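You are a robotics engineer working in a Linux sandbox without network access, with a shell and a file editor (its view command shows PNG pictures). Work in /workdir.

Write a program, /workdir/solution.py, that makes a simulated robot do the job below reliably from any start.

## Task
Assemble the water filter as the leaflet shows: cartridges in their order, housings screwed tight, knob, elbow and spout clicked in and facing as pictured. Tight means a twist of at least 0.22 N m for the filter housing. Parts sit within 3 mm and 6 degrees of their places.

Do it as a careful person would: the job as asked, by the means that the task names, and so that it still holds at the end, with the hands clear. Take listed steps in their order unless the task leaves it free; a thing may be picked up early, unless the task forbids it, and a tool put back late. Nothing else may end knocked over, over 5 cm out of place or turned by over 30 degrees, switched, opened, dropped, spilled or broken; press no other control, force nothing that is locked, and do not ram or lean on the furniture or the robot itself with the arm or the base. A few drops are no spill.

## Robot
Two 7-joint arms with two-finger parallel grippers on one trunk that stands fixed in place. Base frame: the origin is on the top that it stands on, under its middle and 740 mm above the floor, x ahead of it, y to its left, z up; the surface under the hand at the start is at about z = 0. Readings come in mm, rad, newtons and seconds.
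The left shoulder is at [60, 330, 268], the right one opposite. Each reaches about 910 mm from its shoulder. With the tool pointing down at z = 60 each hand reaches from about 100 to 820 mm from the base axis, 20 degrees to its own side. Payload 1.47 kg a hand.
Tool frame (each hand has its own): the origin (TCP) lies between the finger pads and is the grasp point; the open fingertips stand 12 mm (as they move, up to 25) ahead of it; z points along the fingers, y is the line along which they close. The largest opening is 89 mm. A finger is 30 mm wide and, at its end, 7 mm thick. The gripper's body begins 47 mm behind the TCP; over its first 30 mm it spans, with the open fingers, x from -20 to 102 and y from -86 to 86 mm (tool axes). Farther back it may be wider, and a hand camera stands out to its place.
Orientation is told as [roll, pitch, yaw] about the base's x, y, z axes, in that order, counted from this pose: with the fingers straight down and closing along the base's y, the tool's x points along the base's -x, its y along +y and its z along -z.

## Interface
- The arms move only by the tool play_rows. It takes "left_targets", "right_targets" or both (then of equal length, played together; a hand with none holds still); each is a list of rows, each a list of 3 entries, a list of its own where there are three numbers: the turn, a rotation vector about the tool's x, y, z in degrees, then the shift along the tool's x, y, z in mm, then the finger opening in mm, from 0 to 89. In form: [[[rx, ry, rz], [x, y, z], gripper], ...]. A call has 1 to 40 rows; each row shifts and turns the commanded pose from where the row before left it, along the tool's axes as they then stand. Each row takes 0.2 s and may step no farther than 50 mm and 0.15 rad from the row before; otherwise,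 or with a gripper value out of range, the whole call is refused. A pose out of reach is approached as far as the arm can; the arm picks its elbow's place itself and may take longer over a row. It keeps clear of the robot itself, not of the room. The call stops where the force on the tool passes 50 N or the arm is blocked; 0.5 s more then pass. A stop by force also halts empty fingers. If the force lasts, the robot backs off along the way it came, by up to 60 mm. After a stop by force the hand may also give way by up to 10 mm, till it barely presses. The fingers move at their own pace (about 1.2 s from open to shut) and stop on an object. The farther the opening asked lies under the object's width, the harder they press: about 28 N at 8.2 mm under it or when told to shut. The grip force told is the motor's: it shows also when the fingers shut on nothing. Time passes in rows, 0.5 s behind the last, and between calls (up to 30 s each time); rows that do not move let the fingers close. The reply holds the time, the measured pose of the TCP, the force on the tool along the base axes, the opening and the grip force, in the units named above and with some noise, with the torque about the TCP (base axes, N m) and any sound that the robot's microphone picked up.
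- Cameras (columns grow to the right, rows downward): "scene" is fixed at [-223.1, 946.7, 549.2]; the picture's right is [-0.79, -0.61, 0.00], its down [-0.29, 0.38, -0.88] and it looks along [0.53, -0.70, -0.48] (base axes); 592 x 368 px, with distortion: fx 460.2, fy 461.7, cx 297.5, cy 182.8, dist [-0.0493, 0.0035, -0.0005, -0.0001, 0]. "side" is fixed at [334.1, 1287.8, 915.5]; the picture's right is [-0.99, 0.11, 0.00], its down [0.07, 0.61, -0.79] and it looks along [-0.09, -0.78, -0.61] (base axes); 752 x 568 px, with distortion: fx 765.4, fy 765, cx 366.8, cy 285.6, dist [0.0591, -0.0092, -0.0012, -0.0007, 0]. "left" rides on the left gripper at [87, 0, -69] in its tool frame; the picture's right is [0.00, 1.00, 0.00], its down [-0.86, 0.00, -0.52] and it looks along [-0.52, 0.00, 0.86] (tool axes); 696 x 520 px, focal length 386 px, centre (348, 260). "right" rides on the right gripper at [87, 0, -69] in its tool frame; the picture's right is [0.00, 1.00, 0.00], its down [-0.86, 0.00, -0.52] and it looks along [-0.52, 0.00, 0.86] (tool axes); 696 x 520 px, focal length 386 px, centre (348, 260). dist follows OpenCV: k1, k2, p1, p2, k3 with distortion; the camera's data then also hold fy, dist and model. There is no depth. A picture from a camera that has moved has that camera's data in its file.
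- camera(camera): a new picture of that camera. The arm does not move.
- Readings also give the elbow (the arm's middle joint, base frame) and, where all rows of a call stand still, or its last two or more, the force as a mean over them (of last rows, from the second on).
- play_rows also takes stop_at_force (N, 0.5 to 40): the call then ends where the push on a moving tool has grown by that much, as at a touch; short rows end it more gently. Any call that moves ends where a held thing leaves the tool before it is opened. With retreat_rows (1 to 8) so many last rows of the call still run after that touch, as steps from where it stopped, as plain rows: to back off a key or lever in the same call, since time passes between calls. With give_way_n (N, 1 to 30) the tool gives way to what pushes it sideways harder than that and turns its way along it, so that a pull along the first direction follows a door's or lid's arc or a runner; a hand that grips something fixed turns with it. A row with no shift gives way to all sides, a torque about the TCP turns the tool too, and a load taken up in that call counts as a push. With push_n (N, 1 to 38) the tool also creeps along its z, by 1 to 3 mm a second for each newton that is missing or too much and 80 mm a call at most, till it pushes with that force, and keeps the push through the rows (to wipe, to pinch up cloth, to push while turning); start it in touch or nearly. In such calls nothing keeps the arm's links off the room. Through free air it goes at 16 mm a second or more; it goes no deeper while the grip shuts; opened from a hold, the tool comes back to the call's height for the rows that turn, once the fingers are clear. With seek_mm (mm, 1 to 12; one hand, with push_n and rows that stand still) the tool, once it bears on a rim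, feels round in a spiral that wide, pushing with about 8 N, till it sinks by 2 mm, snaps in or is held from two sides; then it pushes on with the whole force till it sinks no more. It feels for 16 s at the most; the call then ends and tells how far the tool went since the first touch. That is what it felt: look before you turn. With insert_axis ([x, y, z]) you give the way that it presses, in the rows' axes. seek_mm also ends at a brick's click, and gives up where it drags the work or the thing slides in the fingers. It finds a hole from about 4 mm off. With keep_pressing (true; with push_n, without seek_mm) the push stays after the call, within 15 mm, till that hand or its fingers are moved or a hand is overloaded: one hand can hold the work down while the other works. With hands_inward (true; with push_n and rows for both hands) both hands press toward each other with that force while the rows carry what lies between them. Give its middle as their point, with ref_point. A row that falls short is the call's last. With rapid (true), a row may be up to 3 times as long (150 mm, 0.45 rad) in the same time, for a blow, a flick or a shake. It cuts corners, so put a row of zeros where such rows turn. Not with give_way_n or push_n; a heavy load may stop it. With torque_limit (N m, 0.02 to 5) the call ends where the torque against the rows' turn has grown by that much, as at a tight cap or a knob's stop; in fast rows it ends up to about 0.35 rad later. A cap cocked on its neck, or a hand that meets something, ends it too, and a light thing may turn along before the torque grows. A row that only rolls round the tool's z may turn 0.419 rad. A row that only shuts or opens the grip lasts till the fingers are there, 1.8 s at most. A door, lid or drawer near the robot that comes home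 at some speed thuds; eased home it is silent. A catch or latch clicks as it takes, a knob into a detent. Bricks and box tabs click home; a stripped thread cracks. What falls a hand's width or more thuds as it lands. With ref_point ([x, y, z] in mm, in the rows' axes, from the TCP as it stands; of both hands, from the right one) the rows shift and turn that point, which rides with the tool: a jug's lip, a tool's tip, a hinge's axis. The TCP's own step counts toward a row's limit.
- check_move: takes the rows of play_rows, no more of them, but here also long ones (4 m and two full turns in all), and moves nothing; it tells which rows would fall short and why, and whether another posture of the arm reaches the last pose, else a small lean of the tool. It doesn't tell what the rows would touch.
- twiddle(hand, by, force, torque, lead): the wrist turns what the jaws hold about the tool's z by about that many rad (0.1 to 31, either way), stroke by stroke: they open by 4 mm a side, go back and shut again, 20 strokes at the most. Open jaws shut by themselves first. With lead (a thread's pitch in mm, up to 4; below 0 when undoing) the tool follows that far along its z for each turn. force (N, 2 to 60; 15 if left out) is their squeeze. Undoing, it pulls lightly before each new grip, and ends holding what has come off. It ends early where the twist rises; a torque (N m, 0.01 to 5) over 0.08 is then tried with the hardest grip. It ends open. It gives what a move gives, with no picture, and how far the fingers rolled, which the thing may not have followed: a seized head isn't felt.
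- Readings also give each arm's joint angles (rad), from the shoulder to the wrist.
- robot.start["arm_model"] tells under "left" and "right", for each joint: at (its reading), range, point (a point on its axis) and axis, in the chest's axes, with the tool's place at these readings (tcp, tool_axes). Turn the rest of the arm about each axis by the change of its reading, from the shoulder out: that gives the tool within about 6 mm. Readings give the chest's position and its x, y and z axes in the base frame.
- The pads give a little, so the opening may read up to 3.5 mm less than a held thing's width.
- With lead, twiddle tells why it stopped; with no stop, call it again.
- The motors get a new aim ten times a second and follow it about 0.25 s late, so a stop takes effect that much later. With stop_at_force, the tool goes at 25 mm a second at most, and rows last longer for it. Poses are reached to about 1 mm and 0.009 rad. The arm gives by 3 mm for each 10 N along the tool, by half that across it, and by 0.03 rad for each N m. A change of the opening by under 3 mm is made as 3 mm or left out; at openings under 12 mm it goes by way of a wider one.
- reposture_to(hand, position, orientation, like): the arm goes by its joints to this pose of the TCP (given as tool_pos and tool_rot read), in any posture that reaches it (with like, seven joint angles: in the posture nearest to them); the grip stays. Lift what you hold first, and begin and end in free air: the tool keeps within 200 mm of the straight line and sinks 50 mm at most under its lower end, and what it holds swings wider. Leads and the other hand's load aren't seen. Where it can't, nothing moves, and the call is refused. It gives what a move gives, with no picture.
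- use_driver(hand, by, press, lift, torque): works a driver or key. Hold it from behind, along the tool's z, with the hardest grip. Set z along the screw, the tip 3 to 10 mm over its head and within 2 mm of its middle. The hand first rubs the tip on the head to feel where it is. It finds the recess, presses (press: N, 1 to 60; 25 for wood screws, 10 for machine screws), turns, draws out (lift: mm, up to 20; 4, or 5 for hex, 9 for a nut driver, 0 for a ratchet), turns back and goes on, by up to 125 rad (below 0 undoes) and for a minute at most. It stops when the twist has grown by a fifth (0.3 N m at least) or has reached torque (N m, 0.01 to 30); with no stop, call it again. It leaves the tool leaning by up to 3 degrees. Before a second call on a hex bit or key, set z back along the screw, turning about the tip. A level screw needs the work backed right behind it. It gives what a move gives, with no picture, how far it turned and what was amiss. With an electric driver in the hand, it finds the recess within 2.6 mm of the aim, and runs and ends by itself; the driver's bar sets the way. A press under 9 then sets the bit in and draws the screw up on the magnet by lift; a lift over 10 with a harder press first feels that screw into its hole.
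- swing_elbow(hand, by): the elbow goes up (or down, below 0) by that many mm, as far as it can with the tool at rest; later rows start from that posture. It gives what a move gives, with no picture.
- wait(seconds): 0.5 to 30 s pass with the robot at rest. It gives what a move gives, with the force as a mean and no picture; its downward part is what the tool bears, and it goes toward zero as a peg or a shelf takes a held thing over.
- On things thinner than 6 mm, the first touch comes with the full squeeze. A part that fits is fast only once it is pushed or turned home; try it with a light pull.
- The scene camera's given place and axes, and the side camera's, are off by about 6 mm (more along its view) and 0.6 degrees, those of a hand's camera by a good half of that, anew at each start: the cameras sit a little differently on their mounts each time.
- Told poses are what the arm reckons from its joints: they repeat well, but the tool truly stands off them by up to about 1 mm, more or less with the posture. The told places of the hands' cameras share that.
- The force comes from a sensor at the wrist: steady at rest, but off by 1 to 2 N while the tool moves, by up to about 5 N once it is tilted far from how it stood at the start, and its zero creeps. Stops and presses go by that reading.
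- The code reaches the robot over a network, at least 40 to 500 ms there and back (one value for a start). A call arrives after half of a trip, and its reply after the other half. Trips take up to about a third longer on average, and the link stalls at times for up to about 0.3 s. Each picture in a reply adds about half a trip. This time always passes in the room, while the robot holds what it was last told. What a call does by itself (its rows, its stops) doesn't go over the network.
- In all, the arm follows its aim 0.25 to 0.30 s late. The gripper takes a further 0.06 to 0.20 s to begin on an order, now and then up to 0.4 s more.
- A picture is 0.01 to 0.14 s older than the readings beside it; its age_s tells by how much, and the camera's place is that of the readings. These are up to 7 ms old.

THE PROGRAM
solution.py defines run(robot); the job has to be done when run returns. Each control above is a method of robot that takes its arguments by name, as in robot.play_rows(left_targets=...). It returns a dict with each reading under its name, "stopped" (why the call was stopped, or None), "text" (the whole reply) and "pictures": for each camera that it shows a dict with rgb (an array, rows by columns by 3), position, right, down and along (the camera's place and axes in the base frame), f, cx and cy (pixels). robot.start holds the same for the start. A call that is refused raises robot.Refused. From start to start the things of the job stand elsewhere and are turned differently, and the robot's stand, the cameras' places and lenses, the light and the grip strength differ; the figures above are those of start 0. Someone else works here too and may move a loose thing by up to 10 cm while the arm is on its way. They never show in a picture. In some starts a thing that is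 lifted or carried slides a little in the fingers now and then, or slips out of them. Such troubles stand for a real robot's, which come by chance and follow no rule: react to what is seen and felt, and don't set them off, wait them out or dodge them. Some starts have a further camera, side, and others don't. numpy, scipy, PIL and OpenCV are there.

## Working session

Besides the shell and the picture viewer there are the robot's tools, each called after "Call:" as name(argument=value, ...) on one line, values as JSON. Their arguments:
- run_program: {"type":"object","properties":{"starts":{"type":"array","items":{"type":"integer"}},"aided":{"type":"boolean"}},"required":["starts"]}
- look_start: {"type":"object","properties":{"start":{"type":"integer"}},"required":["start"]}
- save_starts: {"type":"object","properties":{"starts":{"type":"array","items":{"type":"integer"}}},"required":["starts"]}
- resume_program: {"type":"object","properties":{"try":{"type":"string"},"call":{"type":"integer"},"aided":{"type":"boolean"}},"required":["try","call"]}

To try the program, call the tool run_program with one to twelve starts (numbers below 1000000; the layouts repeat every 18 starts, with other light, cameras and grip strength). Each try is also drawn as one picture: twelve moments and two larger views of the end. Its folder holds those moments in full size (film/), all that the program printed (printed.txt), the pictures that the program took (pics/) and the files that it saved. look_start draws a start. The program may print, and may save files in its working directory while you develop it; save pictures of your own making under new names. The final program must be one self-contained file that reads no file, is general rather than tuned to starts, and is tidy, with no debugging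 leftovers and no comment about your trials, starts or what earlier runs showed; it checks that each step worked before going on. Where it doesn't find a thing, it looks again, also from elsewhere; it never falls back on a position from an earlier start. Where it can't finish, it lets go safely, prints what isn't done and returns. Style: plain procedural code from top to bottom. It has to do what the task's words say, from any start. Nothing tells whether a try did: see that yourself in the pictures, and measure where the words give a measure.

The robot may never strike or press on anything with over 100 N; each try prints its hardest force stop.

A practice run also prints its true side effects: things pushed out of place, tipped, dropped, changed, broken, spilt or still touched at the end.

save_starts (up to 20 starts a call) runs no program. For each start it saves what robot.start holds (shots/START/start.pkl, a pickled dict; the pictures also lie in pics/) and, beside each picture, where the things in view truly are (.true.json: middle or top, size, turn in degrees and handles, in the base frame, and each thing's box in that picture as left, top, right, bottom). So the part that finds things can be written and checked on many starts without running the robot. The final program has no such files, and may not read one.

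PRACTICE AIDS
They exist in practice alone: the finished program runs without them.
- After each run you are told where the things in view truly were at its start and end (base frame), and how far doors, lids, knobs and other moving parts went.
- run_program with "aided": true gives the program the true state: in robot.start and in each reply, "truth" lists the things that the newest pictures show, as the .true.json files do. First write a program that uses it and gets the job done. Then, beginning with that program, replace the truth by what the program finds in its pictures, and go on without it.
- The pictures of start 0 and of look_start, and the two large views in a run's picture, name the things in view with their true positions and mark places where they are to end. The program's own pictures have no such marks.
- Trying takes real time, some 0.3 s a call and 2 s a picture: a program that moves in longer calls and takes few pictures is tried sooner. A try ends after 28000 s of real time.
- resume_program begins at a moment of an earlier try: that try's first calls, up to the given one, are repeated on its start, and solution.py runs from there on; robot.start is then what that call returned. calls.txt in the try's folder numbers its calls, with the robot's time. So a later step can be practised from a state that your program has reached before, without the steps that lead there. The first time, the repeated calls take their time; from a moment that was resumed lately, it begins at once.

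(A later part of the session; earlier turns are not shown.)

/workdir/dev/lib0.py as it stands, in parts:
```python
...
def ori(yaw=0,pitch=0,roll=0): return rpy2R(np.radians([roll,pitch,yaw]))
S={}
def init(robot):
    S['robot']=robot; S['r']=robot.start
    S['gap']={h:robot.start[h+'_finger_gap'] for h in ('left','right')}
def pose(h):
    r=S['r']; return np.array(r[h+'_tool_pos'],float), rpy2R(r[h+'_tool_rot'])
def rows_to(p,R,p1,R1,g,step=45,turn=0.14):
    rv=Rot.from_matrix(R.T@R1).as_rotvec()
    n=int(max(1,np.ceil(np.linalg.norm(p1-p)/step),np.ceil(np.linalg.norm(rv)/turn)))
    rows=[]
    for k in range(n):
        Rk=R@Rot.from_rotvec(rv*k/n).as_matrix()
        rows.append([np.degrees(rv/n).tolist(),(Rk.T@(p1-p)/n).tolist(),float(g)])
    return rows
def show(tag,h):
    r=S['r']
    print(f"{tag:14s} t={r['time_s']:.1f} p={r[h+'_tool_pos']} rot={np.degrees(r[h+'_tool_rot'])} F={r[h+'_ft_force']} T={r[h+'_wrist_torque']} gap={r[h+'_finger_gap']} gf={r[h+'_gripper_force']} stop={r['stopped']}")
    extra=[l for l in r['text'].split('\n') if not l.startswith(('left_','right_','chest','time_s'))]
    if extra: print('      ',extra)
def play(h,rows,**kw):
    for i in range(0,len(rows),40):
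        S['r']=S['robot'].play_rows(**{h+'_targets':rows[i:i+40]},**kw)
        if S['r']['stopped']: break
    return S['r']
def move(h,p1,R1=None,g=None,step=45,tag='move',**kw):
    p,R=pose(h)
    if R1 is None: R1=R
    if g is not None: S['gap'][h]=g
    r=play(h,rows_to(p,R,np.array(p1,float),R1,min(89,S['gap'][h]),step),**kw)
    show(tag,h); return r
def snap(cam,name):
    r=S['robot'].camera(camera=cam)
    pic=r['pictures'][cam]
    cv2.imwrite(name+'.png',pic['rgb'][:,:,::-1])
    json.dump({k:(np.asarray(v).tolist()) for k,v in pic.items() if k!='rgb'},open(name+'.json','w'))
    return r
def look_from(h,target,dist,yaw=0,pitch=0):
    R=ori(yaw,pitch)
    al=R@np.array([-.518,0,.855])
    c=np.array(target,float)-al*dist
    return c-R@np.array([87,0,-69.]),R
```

View /workdir/view/a.png

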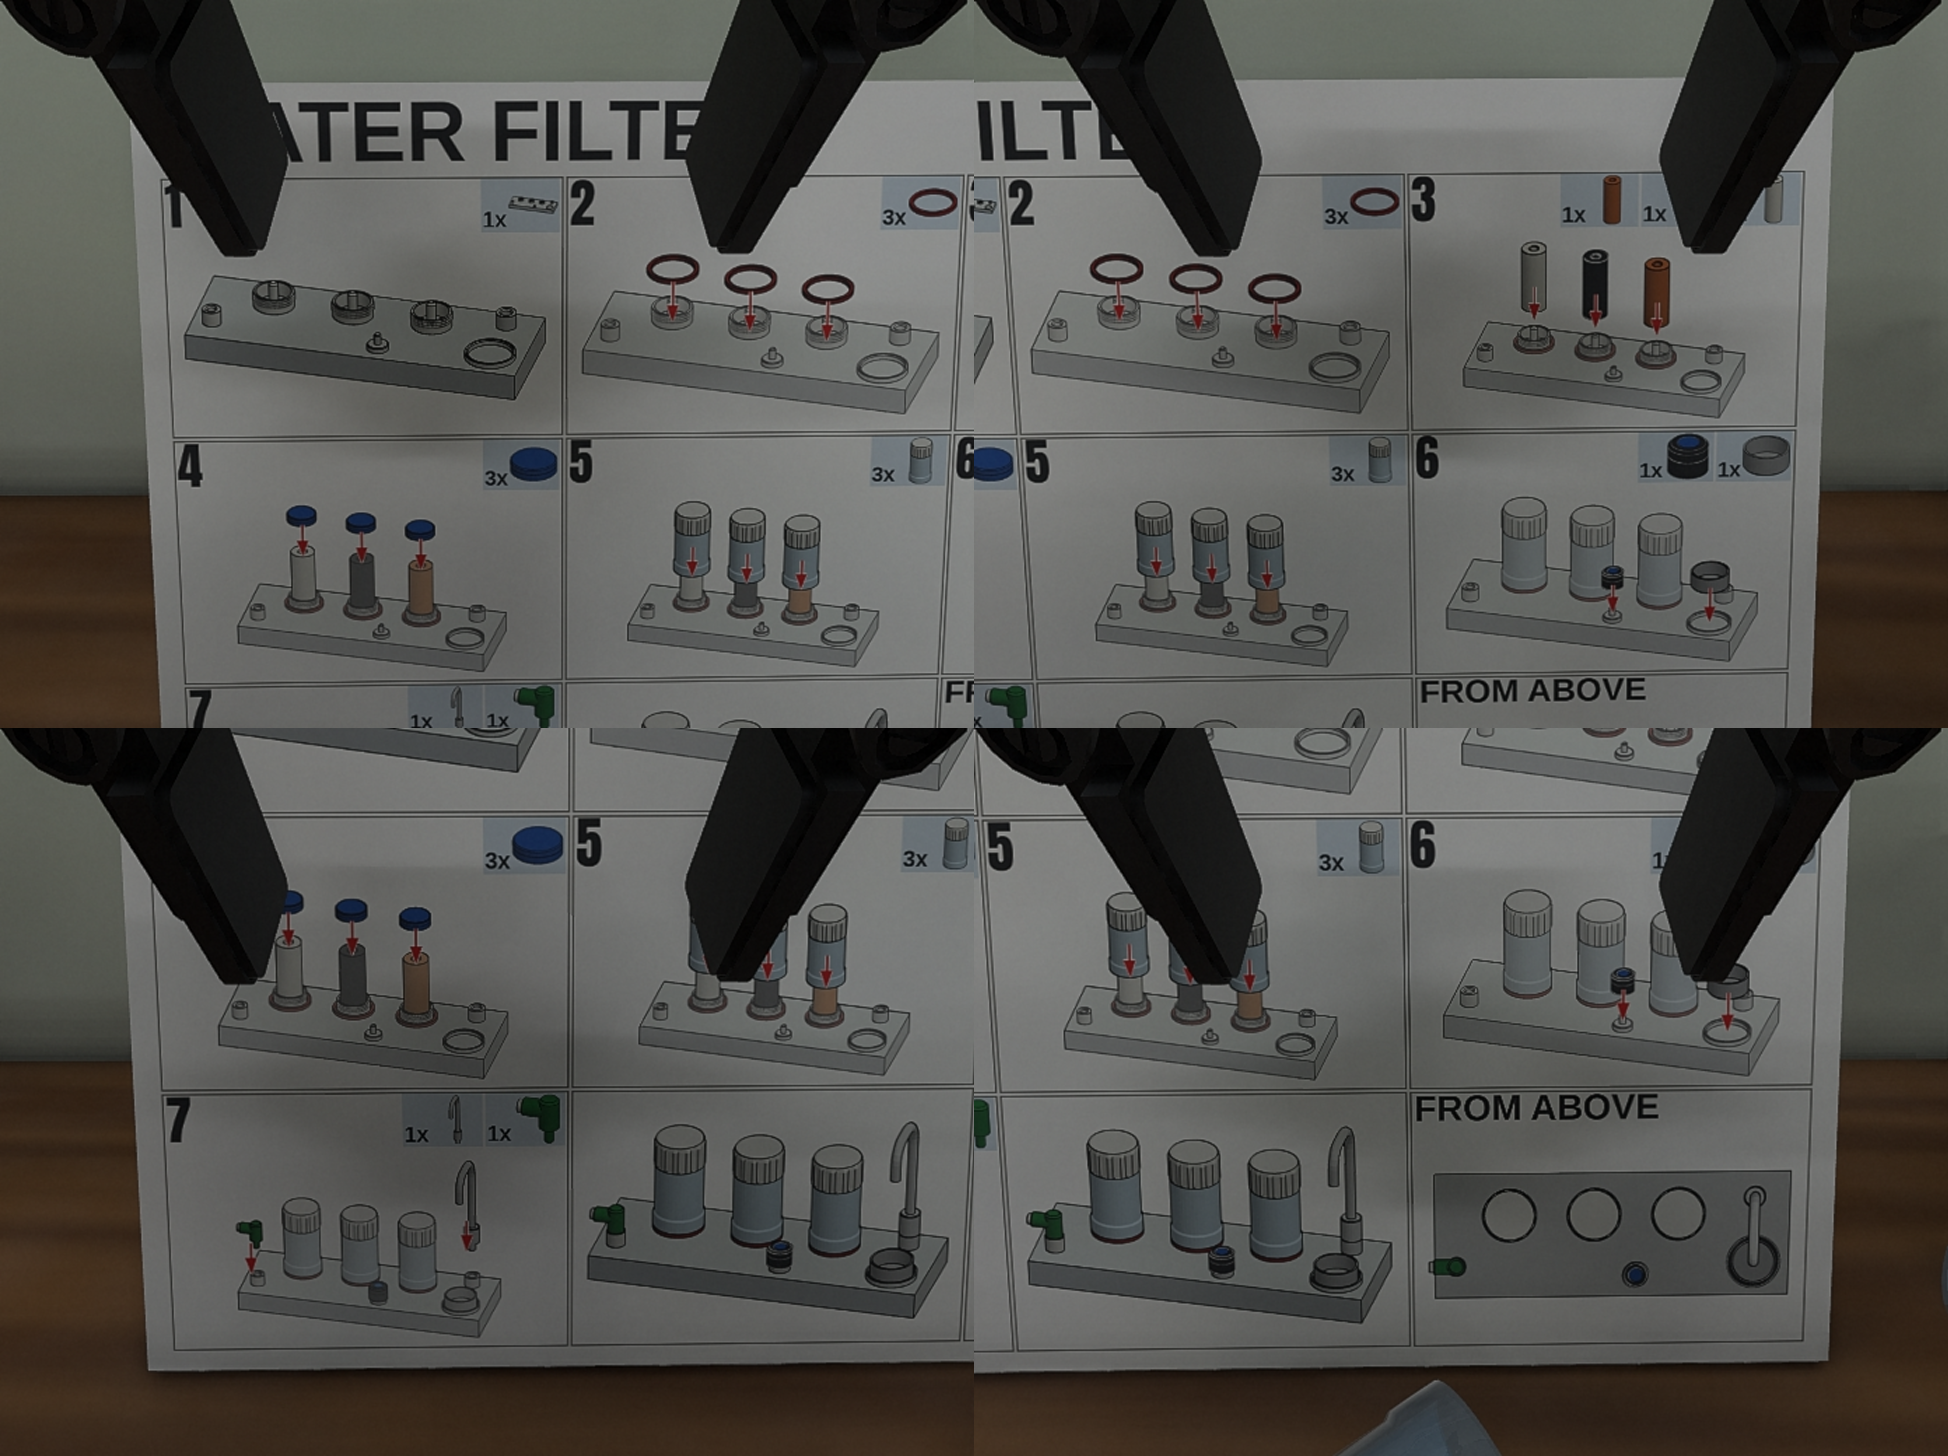

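View /workdir/view/c.png

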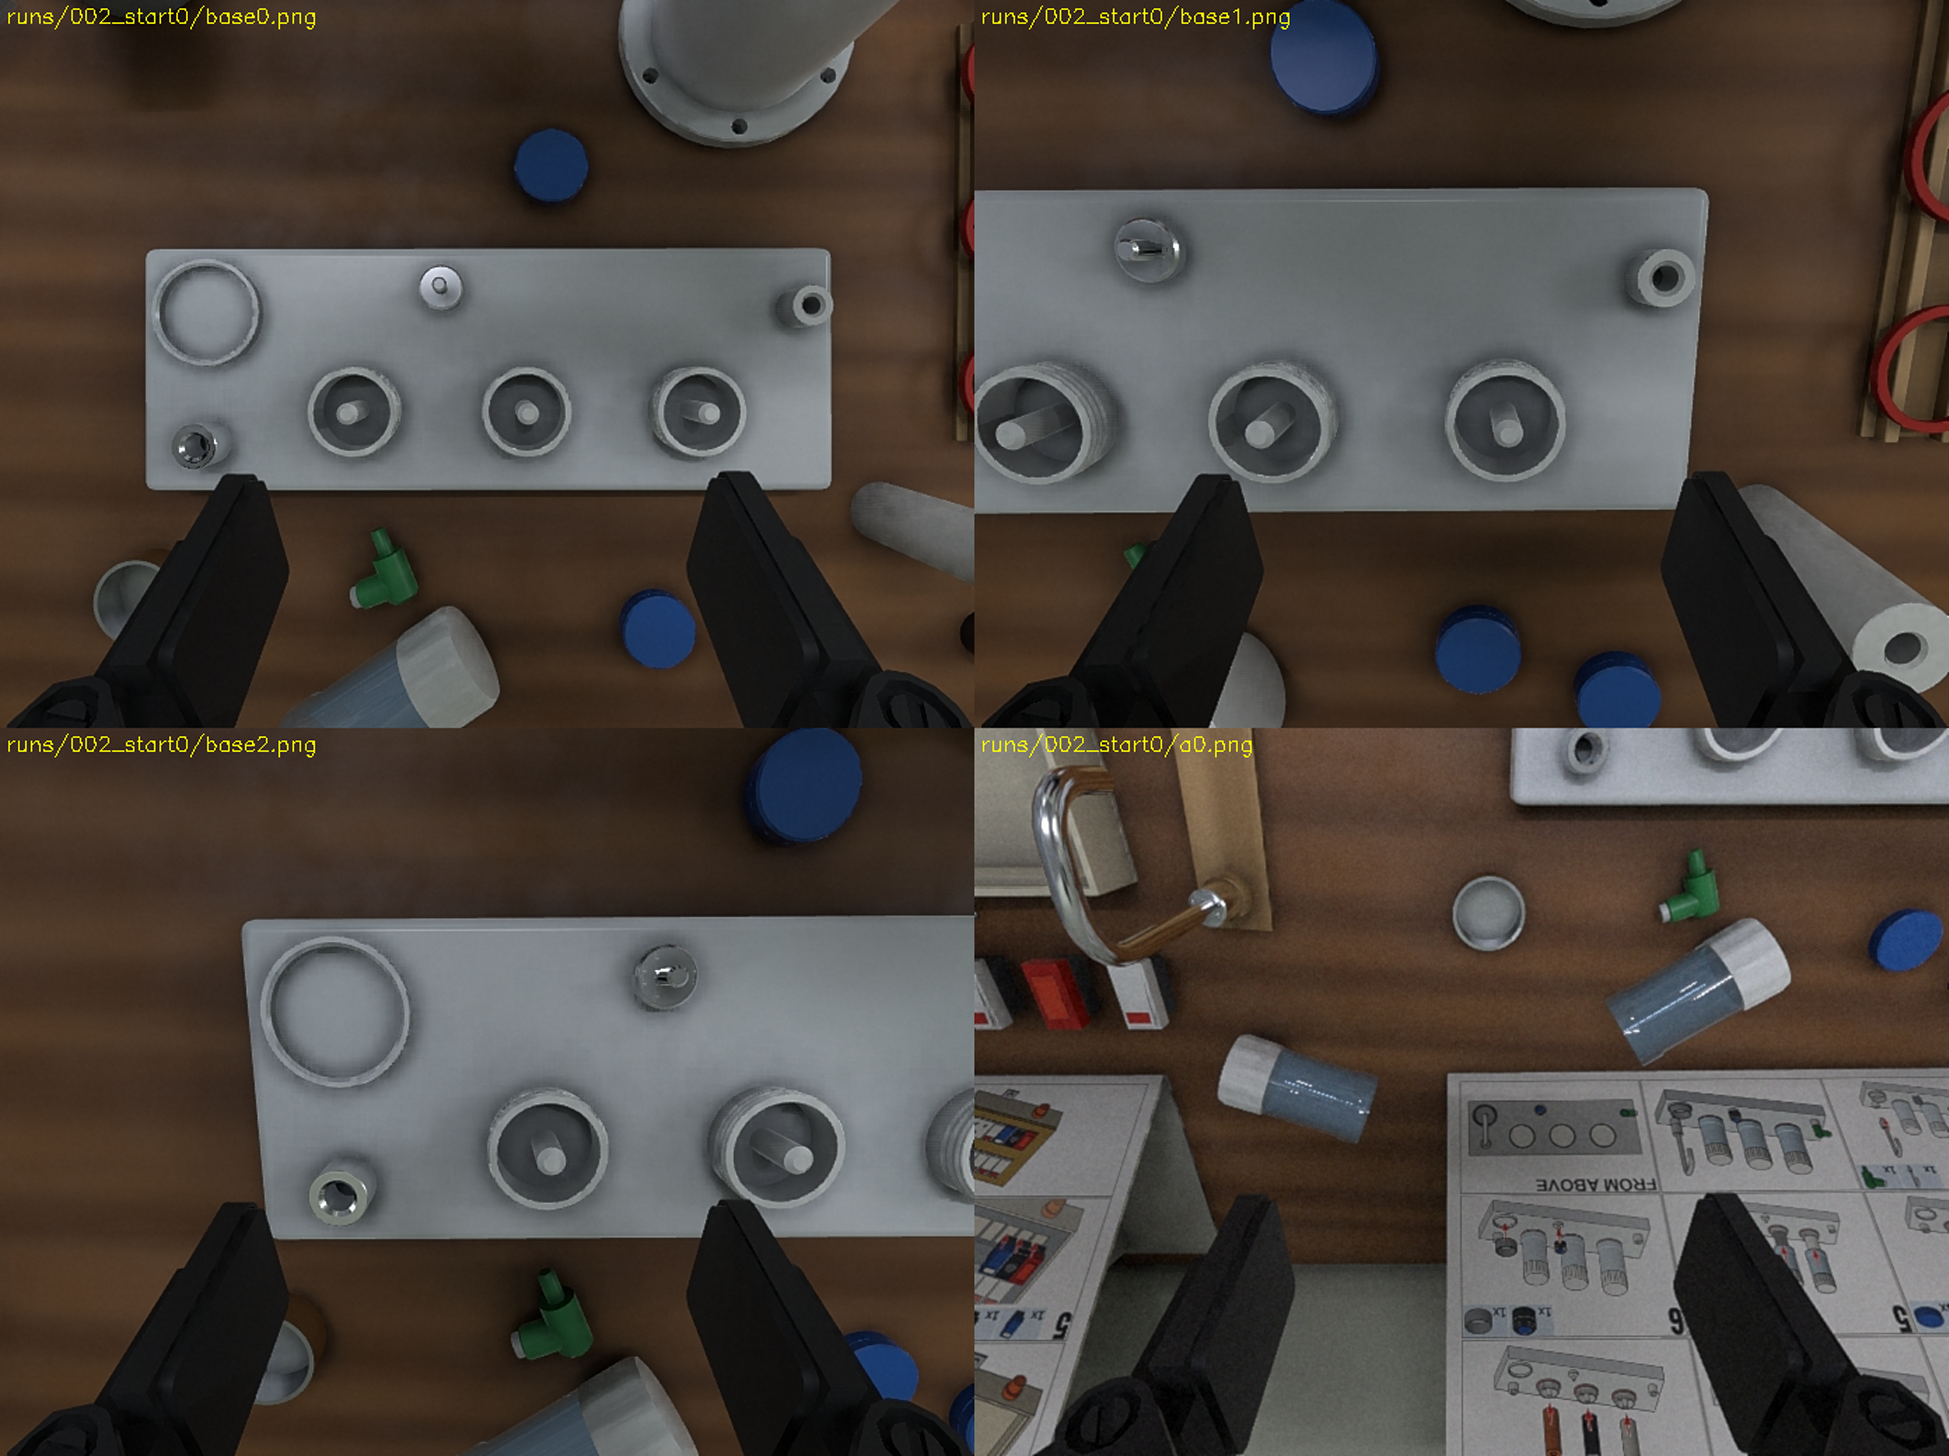

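View /workdir/runs/002_start0/film.png

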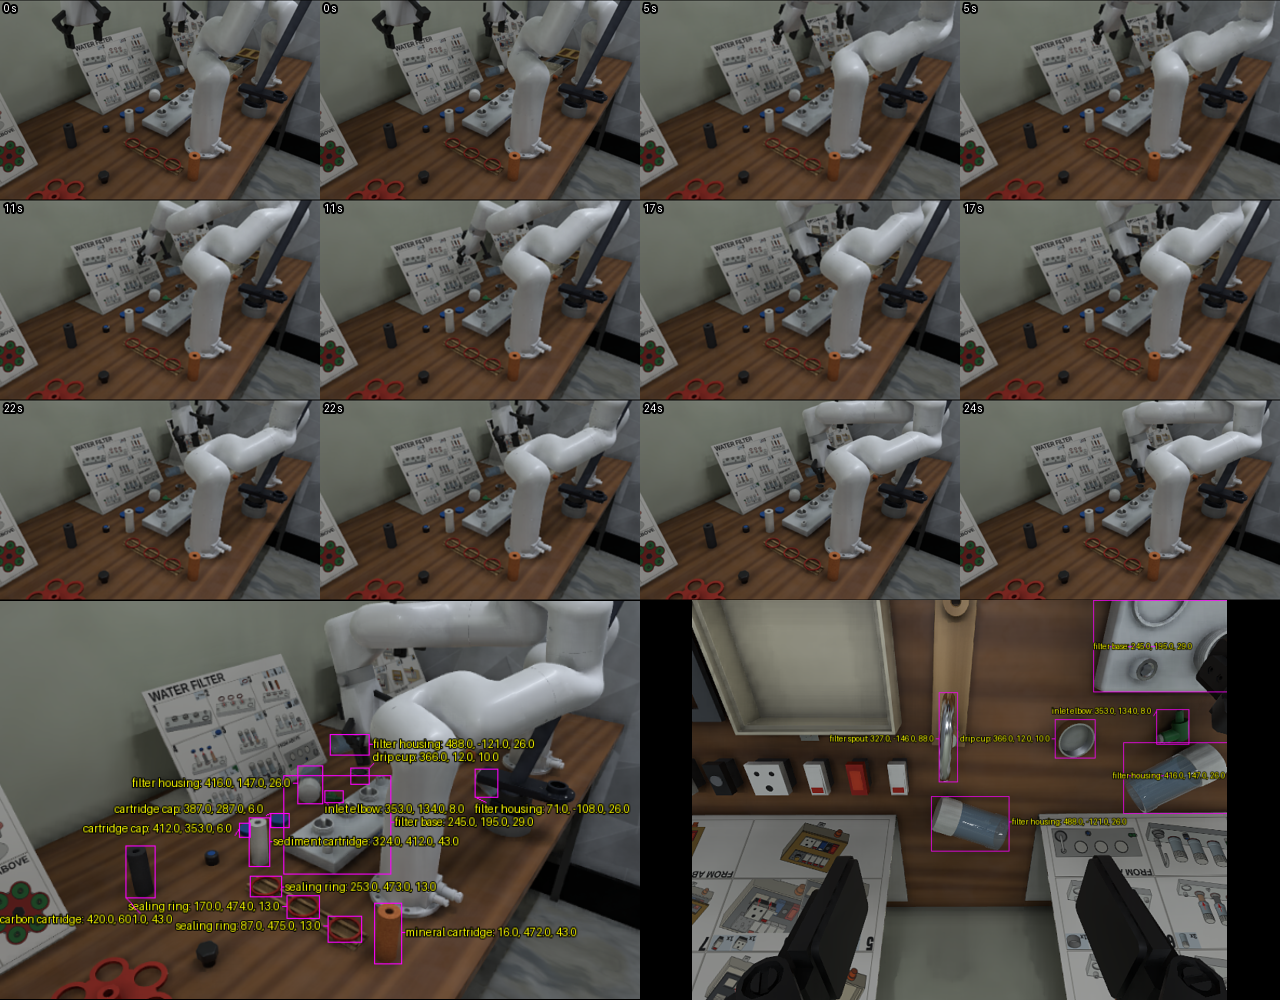

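```bash
cd /workdir; python3 - <<'E'
import pickle,numpy as np
from scipy.spatial.transform import Rotation as Rot
R0=np.diag([-1.,1,-1])
for s in range(18):
    d=pickle.load(open(f'shots/{s}/start.pkl','rb'))
    out=f'{s} '
    for h in ('left','right'):
        p=d['pictures'][h]; R=Rot.from_euler('xyz',d[h+'_tool_rot']).as_matrix()@R0
        out+=f"{h} tcp{d[h+'_tool_pos']} rot{d[h+'_tool_rot']} cam{np.round(R.T@(p['position']-d[h+'_tool_pos']),1)} al{np.round(R.T@p['along'],3)} f{p['f']} {p['rgb'].shape} {p.get('dist')} sh{d['arm_model'][h]['point'][0]} | "
    print(out, d['chest position'], list(d['pictures']))
E
cat > dev/e2.py <<'E'
def hop(h,p,R,z=250):
    q,Q=pose(h)
    if q[2]<z-5: move(h,[q[0],q[1],z])
    move(h,[p[0],p[1],max(z,p[2])],R)
    q,Q=pose(h)
    play(h,rows_to(q,Q,np.array(p,float),R,S['gap'][h])+[[[0,0,0],[0,0,0],S['gap'][h]]]*2); show('at',h)
def near(h,p,R):
    q,Q=pose(h)
    play(h,rows_to(q,Q,np.array(p,float),R,S['gap'][h])+[[[0,0,0],[0,0,0],S['gap'][h]]]*2); show('at',h)
def shot(h,name,tg,d,yaw,pitch,hp=True):
    p,R=look_from(h,tg,d,yaw,pitch)
    (hop if hp else near)(h,p,R); snap(h,name)
    json.dump({k:S['r'][k] for k in (h+'_tool_pos',h+'_tool_rot',h+'_joint angles')},open(name+'.pose','w'))
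def run(robot):
    init(robot)
    move('right',[380,-250,320])
    k=0
    for yaw,pitch,d in [(0,0,260),(-45,10,260),(-90,0,280),(-135,10,260),(-180,10,260),(-180,31,280),(-90,31,300),(0,31,260),(0,-15,250)]:
        shot('left',f'cal{k}',[245,195,40],d,yaw,pitch,hp=False); k+=1
    shot('left','knob0',[400,450,12],135,0,0)
    shot('left','knob1',[400,450,12],140,-60,-20)
    shot('left','ring0',[253,473,14],170,-90,20)
    shot('left','ring1',[253,473,14],160,-90,-20,False)
    shot('left','cart0',[420,601,50],190,0,-25)
    shot('left','cap0',[387,287,8],150,0,-20)
    shot('left','sock0',[215,345,40],150,-90,-20)
    shot('left','sock1',[245,195,40],170,-90,-20)
    hop('left',[370,520,350],ori())
    k=0
    for yaw,pitch,d in [(0,0,260),(-45,10,260),(-90,0,280),(-135,10,260),(-180,10,260),(-180,31,280),(-90,31,300),(0,31,260),(0,-15,250)]:
        shot('right',f'car{k}',[245,145,40],d,yaw,pitch,hp=k==0); k+=1
    shot('right','elb0',[353,134,8],185,0,25)
    shot('right','elb1',[353,134,8],160,0,0,False)
    shot('right','cup0',[366,12,10],150,0,-20)
    shot('right','hous0',[488,-121,26],190,-22,10)
    shot('right','hous1',[488,-121,26],170,-90,-20)
    shot('right','spout0',[330,-146,90],260,-94,-35)
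    shot('right','spout1',[357,-146,40],200,-94,-35,False)
    shot('right','spout2',[330,-146,150],200,-94,20)
    hop('right',[380,-250,320],ori(),320)
E
cat dev/lib0.py dev/e2.py > solution.py
```

```text
0 left tcp[370.1, 523.1, 358.5] rot[0.0, 0.0, 0.0] cam[ 86.7  -0.1 -69.6] al[-0.518 -0.001  0.855] f385.8 (520, 696, 3) None sh[60.0, 330.0, 0.0] | right tcp[390.2, 32.4, 286.1] rot[0.0, 0.0, 0.002] cam[ 86.7  -0.4 -69.2] al[-0.518 -0.001  0.855] f385.8 (520, 696, 3) None sh[60.0, -330.0, 0.0] |  [0.0, 0.0, 267.8] ['scene', 'right', 'left', 'side']
1 left tcp[370.6, 522.5, 307.9] rot[0.0, 0.0, 0.0] cam[ 86.8  -0.1 -69.6] al[-0.517  0.     0.856] f385.8 (520, 696, 3) None sh[60.0, 330.0, 0.0] | right tcp[461.6, 33.4, 286.5] rot[-0.002, 0.002, -0.002] cam[ 86.8  -0.1 -69.4] al[-0.517  0.     0.856] f385.8 (520, 696, 3) None sh[60.0, -330.0, 0.0] |  [-0.2, 0.1, 268.1] ['scene', 'right', 'left', 'side']
2 left tcp[378.8, 98.4, 323.0] rot[0.0, 0.0, 0.002] cam[ 86.5  -0.  -69.4] al[-0.517  0.     0.856] f385.8 (520, 696, 3) None sh[60.0, 330.0, 0.0] | right tcp[424.9, -183.0, 252.0] rot[0.002, 0.0, 0.002] cam[ 87.4   0.1 -69. ] al[-0.517 -0.001  0.856] f385.8 (520, 696, 3) None sh[60.0, -330.0, 0.0] |  [-0.0, 0.1, 267.9] ['scene', 'right', 'left', 'side']
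3 left tcp[405.6, 222.0, 281.0] rot[0.0, 0.0, 0.0] cam[ 87.2   0.  -69.6] al[-0.517  0.     0.856] f385.8 (520, 696, 3) None sh[60.0, 330.0, 0.0] | right tcp[444.7, -127.1, 284.8] rot[0.0, 0.0, 0.001] cam[ 87.    0.1 -69.1] al[-0.518 -0.     0.856] f385.8 (520, 696, 3) None sh[60.0, -330.0, 0.0] |  [-0.0, -0.0, 267.9] ['scene', 'right', 'left', 'side']
4 left tcp[455.2, 83.2, 279.8] rot[0.0, 0.0, 0.002] cam[ 86.5  -0.1 -69.7] al[-0.517  0.001  0.856] f385.8 (520, 696, 3) None sh[60.0, 330.0, 0.0] | right tcp[385.3, -256.4, 297.9] rot[-0.002, -0.002, 0.0] cam[ 86.6  -0.3 -69.3] al[-0.517  0.002  0.856] f385.8 (520, 696, 3) None sh[60.0, -330.0, 0.0] |  [-0.1, 0.2, 268.0] ['scene', 'right', 'left', 'side']
5 left tcp[391.2, 328.9, 281.0] rot[0.0, 0.0, 0.0] cam[ 86.9  -0.3 -69.6] al[-0.518  0.001  0.855] f385.8 (520, 696, 3) None sh[60.0, 330.0, 0.0] | right tcp[507.3, -22.6, 293.2] rot[0.0, 0.002, 0.0] cam[ 87.6  -0.1 -69.1] al[-0.519  0.001  0.855] f385.8 (520, 696, 3) None sh[60.0, -330.0, 0.0] |  [-0.2, 0.1, 267.9] ['scene', 'right', 'left', 'side']
6 left tcp[397.8, 356.6, 275.9] rot[0.0, 0.0, 0.0] cam[ 86.7  -0.5 -69.4] al[-0.518  0.     0.855] f385.8 (520, 696, 3) None sh[60.0, 330.0, 0.0] | right tcp[388.5, -50.2, 297.4] rot[0.0, 0.0, 0.0] cam[ 86.8  -0.4 -69.3] al[-0.518  0.     0.856] f385.8 (520, 696, 3) None sh[60.0, -330.0, 0.0] |  [-0.2, 0.1, 268.1] ['scene', 'right', 'left', 'side']
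7 left tcp[68.5, 730.3, 282.2] rot[0.0, 0.0, 0.0] cam[ 87.1   0.5 -69.5] al[-0.518  0.001  0.856] f385.8 (520, 696, 3) None sh[60.0, 330.0, 0.0] | right tcp[462.4, 16.0, 268.4] rot[0.0, 0.0, 0.0] cam[ 86.7   0.3 -69.5] al[-0.518  0.001  0.855] f385.8 (520, 696, 3) None sh[60.0, -330.0, 0.0] |  [-0.0, -0.2, 267.8] ['scene', 'right', 'left', 'side']
8 left tcp[186.1, 710.2, 264.8] rot[0.0, 0.0, 0.0] cam[ 86.5  -0.3 -69.4] al[-0.516  0.     0.857] f385.8 (520, 696, 3) None sh[60.0, 330.0, 0.0] | right tcp[384.1, 75.5, 301.0] rot[0.0, 0.0, 0.0] cam[ 86.4  -0.7 -69.1] al[-0.516 -0.     0.857] f385.8 (520, 696, 3) None sh[60.0, -330.0, 0.0] |  [-0.2, 0.1, 268.1] ['scene', 'right', 'left', 'side']
9 left tcp[402.1, 520.1, 308.1] rot[-0.002, 0.0, 0.0] cam[ 86.7  -0.3 -69.5] al[-0.517  0.002  0.856] f385.8 (520, 696, 3) None sh[60.0, 330.0, 0.0] | right tcp[462.4, 2.2, 302.2] rot[0.002, 0.0, 0.0] cam[ 86.9   0.  -69.2] al[-0.517  0.     0.856] f385.8 (520, 696, 3) None sh[60.0, -330.0, 0.0] |  [-0.1, 0.2, 267.9] ['scene', 'right', 'left', 'side']
10 left tcp[358.0, 292.9, 334.0] rot[0.002, -0.002, 0.0] cam[ 86.6  -0.3 -69.8] al[-0.516 -0.001  0.857] f385.8 (520, 696, 3) None sh[60.0, 330.0, 0.0] | right tcp[549.6, -330.5, 215.7] rot[0.0, 0.0, 0.0] cam[ 87.3   0.  -69.3] al[-0.516 -0.001  0.856] f385.8 (520, 696, 3) None sh[60.0, -330.0, 0.0] |  [0.0, -0.1, 268.0] ['scene', 'right', 'left', 'side']
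11 left tcp[451.3, 285.0, 263.9] rot[0.0, 0.0, 0.0] cam[ 86.6  -0.2 -69.6] al[-0.517  0.001  0.856] f385.8 (520, 696, 3) None sh[60.0, 330.0, 0.0] | right tcp[456.9, -75.3, 263.2] rot[0.0, 0.0, 0.0] cam[ 86.7  -0.7 -69.2] al[-0.517  0.001  0.856] f385.8 (520, 696, 3) None sh[60.0, -330.0, 0.0] |  [0.0, -0.1, 268.0] ['scene', 'right', 'left', 'side']
12 left tcp[422.5, 482.0, 252.4] rot[0.0, -0.002, -0.002] cam[ 86.5  -0.1 -69.4] al[-0.516  0.001  0.857] f385.8 (520, 696, 3) None sh[60.0, 330.0, 0.0] | right tcp[462.3, -15.3, 253.5] rot[-0.002, 0.001, 0.001] cam[ 86.3  -0.7 -68.8] al[-0.517  0.002  0.856] f385.8 (520, 696, 3) None sh[60.0, -330.0, 0.0] |  [0.0, 0.0, 268.1] ['scene', 'right', 'left', 'side']
13 left tcp[421.2, 419.9, 262.3] rot[-0.002, 0.0, 0.002] cam[ 86.2   0.  -69.3] al[-0.517 -0.001  0.856] f385.8 (520, 696, 3) None sh[60.0, 330.0, 0.0] | right tcp[462.6, 20.7, 290.8] rot[0.002, -0.002, 0.0] cam[ 86.4  -0.3 -69.2] al[-0.517 -0.002  0.856] f385.8 (520, 696, 3) None sh[60.0, -330.0, 0.0] |  [0.1, -0.1, 268.1] ['scene', 'right', 'left', 'side']
14 left tcp[406.7, 221.2, 281.2] rot[0.002, 0.0, 0.0] cam[ 86.4  -0.1 -69.6] al[-0.516 -0.     0.856] f385.8 (520, 696, 3) None sh[60.0, 330.0, 0.0] | right tcp[433.4, -162.6, 269.3] rot[0.0, 0.0, 0.0] cam[ 86.6  -0.6 -69.1] al[-0.516  0.     0.857] f385.8 (520, 696, 3) None sh[60.0, -330.0, 0.0] |  [-0.2, 0.1, 268.0] ['scene', 'right', 'left', 'side']
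15 left tcp[68.2, 730.5, 316.2] rot[0.0, 0.0, 0.0] cam[ 86.9   0.1 -69.6] al[-0.517  0.001  0.856] f385.8 (520, 696, 3) None sh[60.0, 330.0, 0.0] | right tcp[461.6, 33.0, 329.8] rot[0.0, 0.0, 0.002] cam[ 86.8   0.5 -69.3] al[-0.518  0.001  0.856] f385.8 (520, 696, 3) None sh[60.0, -330.0, 0.0] |  [-0.0, -0.1, 268.0] ['scene', 'right', 'left', 'side']
16 left tcp[340.1, 194.1, 357.3] rot[-0.002, 0.002, 0.004] cam[ 87.    0.3 -69.6] al[-0.518 -0.001  0.855] f385.8 (520, 696, 3) None sh[60.0, 330.0, 0.0] | right tcp[367.9, -135.5, 302.9] rot[0.0, 0.0, 0.0] cam[ 86.5   0.6 -69.4] al[-0.518 -0.002  0.856] f385.8 (520, 696, 3) None sh[60.0, -330.0, 0.0] |  [-0.1, -0.0, 267.9] ['scene', 'right', 'left', 'side']
17 left tcp[482.8, 401.8, 259.2] rot[0.0, 0.001, 0.002] cam[ 86.6   0.3 -69.4] al[-0.517 -0.002  0.856] f385.8 (520, 696, 3) None sh[60.0, 330.0, 0.0] | right tcp[458.5, -62.2, 254.5] rot[0.0, -0.002, -0.002] cam[ 86.5   0.4 -69.4] al[-0.516 -0.001  0.857] f385.8 (520, 696, 3) None sh[60.0, -330.0, 0.0] |  [-0.1, 0.0, 268.0] ['scene', 'right', 'left', 'side']
```

Call:
run_program(starts=[0])

```text
start 0: the program ran to its end; ended at 162 s after 102 calls; force stops 0; side effects: none; picture: runs/003_start0/film.png
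truly, at the start (base frame, mm): filter base middle [245.0, 195.0, 29.0], turned -90.0 degrees; sealing ring middle [87.0, 475.0, 13.0], turned 89.0 degrees; sediment cartridge middle [324.0, 412.0, 43.0], turned 39.0 degrees; cartridge cap middle [412.0, 353.0, 6.0], turned 79.0 degrees; sealing ring middle [170.0, 474.0, 13.0], turned 89.0 degrees; carbon cartridge middle [420.0, 601.0, 43.0], turned -13.0 degrees; cartridge cap middle [135.0, 229.0, 6.0], turned -2.0 degrees; sealing ring middle [253.0, 473.0, 13.0], turned 89.0 degrees; mineral cartridge middle [16.0, 472.0, 43.0], turned 65.0 degrees; cartridge cap middle [387.0, 287.0, 6.0], turned -178.0 degrees; drip cup middle [366.0, 12.0, 10.0], turned 165.0 degrees; filter housing middle [416.0, 147.0, 26.0], turned 124.0 degrees; filter housing middle [488.0, -121.0, 26.0], turned -112.0 degrees; filter housing middle [71.0, -108.0, 26.0], turned -42.0 degrees; filter spout middle [327.0, -146.0, 88.0], turned -94.0 degrees; inlet elbow middle [353.0, 134.0, 8.0], turned 112.0 degrees
truly, at the end (base frame, mm): filter base middle [245.0, 195.0, 29.0], turned -90.0 degrees; sealing ring middle [87.0, 475.0, 13.0], turned 89.0 degrees; sediment cartridge middle [324.0, 412.0, 43.0], turned 39.0 degrees; cartridge cap middle [412.0, 353.0, 6.0], turned 79.0 degrees; sealing ring middle [170.0, 474.0, 13.0], turned 89.0 degrees; carbon cartridge middle [420.0, 601.0, 43.0], turned -13.0 degrees; cartridge cap middle [135.0, 229.0, 6.0], turned -2.0 degrees; sealing ring middle [253.0, 473.0, 13.0], turned 89.0 degrees; mineral cartridge middle [16.0, 472.0, 43.0], turned 65.0 degrees; cartridge cap middle [387.0, 287.0, 6.0], turned -178.0 degrees; drip cup middle [366.0, 12.0, 10.0], turned 165.0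 degrees; filter housing middle [416.0, 147.0, 26.0], turned 124.0 degrees; filter housing middle [488.0, -121.0, 26.0], turned -112.0 degrees; filter housing middle [71.0, -108.0, 26.0], turned -42.0 degrees; filter spout middle [327.0, -146.0, 88.0], turned -94.0 degrees; inlet elbow middle [353.0, 134.0, 8.0], turned 112.0 degrees
3.491, -2.793]"]
move           t=145.2 p=[486.8, -93.8, 250.1] rot=[ -0.29 -19.77 -89.61] F=[0.2, 0.0, -0.4] T=[-0.01, 0.06, -0.04] gap=88.8 gf=0.0 stop=None
       ["right joints allow a turn about the tool's z of: [3.665, -2.793]"]
move           t=146.9 p=[357.0, -27.0, 248.7] rot=[  0.23 -33.52 -93.79] F=[-0.2, 0.1, -0.6] T=[-0.05, -0.02, -0.01] gap=88.8 gf=0.2 stop=None
       ['right hand out of reach, approached as far as the arm can: row 4 (row 4: joint 1 at its end (1 is at the shoulder); short by 20.0 mm and 0.035 rad)', "right joints allow a turn about the tool's z of: [3.142, -3.142]"]
at             t=147.9 p=[352.9, -25.7, 230.5] rot=[  0.11 -33.46 -94.19] F=[0.1, 0.4, -0.3] T=[-0.06, 0.02, -0.04] gap=88.8 gf=0.0 stop=None
       ['right hand out of reach, approached as far as the arm can: row 1 (row 1: joint 1 at its end (1 is at the shoulder); short by 12.0 mm and 0.017 rad)', "right joints allow a turn about the tool's z of: [2.967, -3.142]"]
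at             t=150.1 p=[362.2, -74.8, 113.7] rot=[  0.11 -34.84 -94.42] F=[-0.1, 0.5, -0.2] T=[-0.06, 0.0, -0.02] gap=88.8 gf=0.0 stop=None
       ["right joints allow a turn about the tool's z of: [3.142, -3.316]"]
move           t=152.2 p=[362.0, -74.1, 250.7] rot=[  0.29 -35.12 -94.31] F=[-0.3, 0.1, -0.1] T=[0.0, -0.03, -0.01] gap=88.8 gf=0.0 stop=None
       ["right joints allow a turn about the tool's z of: [3.316, -3.316]"]
move           t=154.3 p=[328.7, -165.1, 250.9] rot=[  0.    20.17 -94.02] F=[-0.3, 0.6, -0.3] T=[-0.04, -0.03, -0.01] gap=88.8 gf=0.0 stop=None
       ["right joints allow a turn about the tool's z of: [4.887, -3.142]"]
at             t=155.7 p=[329.0, -165.3, 252.0] rot=[  0.    20.17 -94.02] F=[0.2, 0.5, -0.2] T=[-0.05, 0.02, 0.01] gap=88.8 gf=0.0 stop=None
       ["right joints allow a turn about the tool's z of: [4.887, -3.142]"]
move           t=157.3 p=[328.8, -164.4, 320.0] rot=[ -0.17  19.88 -94.19] F=[0.2, 0.4, -0.4] T=[-0.01, 0.01, 0.01] gap=88.8 gf=0.1 stop=None
       ["right joints allow a turn about the tool's z of: [5.236, -3.316]"]
move           t=160.5 p=[381.2, -250.2, 320.1] rot=[ 0.17 -0.11  0.4 ] F=[0.4, 0.5, -0.1] T=[-0.08, 0.06, -0.01] gap=88.8 gf=0.1 stop=None
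       ["right joints allow a turn about the tool's z of: [5.76, -1.571]"]
at             t=161.9 p=[379.8, -249.9, 320.0] rot=[-0.17  0.29 -0.29] F=[-0.1, 0.7, -0.1] T=[-0.09, -0.01, -0.01] gap=88.8 gf=0.0 stop=None
       ["right joints allow a turn about the tool's z of: [5.76, -1.571]"]
```

```bash
cd /workdir; d=runs/003_start0; grep -E "reach|short|stop=[^N]" $d/printed.txt | cut -c1-220; cat > tools/gam.py <<'E'
import cv2,sys,numpy as np
out=sys.argv[1]; cols=int(sys.argv[2]); sc=float(sys.argv[3]); box=[int(v) for v in sys.argv[4].split(',')]
ims=[]
for f in sys.argv[5:]:
    i=cv2.imread(f)[box[1]:box[3],box[0]:box[2]]
    i=(255*(i/255.)**0.65).astype(np.uint8)
    i=cv2.resize(i,None,fx=sc,fy=sc,interpolation=cv2.INTER_CUBIC if sc>1 else cv2.INTER_AREA)
    cv2.putText(i,'/'.join(f.split('/')[-2:])[-34:],(4,16),0,0.5,(0,255,255),1); ims.append(i)
while len(ims)%cols: ims.append(ims[0]*0)
cv2.imwrite(out,np.vstack([np.hstack(ims[i:i+cols]) for i in range(0,len(ims),cols)]))
E
python3 tools/gam.py view/a.png 3 2.2 200,130,496,390 $d/{knob0,knob1,cap0,ring0,ring1,cup0,elb0,elb1,sock0}.png
python3 tools/gam.py view/b.png 3 0.95 0,0,696,520 $d/{cart0,sock1,hous0,hous1,spout0,spout1,spout2,cal4,car5}.png
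```

```text
       ["left hand out of reach, approached as far as the arm can: row 9 (row 9: the arm would meet the robot's body; short by 31.0 mm and 0.0 rad)", "left joints allow a turn about the tool's z of: [6.283, 0.0]"]
       ["left hand out of reach, approached as far as the arm can: row 4 (row 4: the arm would meet the robot's body; short by 18.0 mm and 0.122 rad)", "left joints allow a turn about the tool's z of: [0.0, -0.175]"]
       ['right hand out of reach, approached as far as the arm can: row 1 (row 1: the arm would meet the other arm; short by 41.0 mm and 0.0 rad)', "right joints allow a turn about the tool's z of: [0.698, 0.0]"]
       ['right hand out of reach, approached as far as the arm can: row 4 (row 4: joint 1 at its end (1 is at the shoulder); short by 20.0 mm and 0.035 rad)', "right joints allow a turn about the tool's z of: [3.142, -3.
       ['right hand out of reach, approached as far as the arm can: row 1 (row 1: joint 1 at its end (1 is at the shoulder); short by 12.0 mm and 0.017 rad)', "right joints allow a turn about the tool's z of: [2.967, -3.
```

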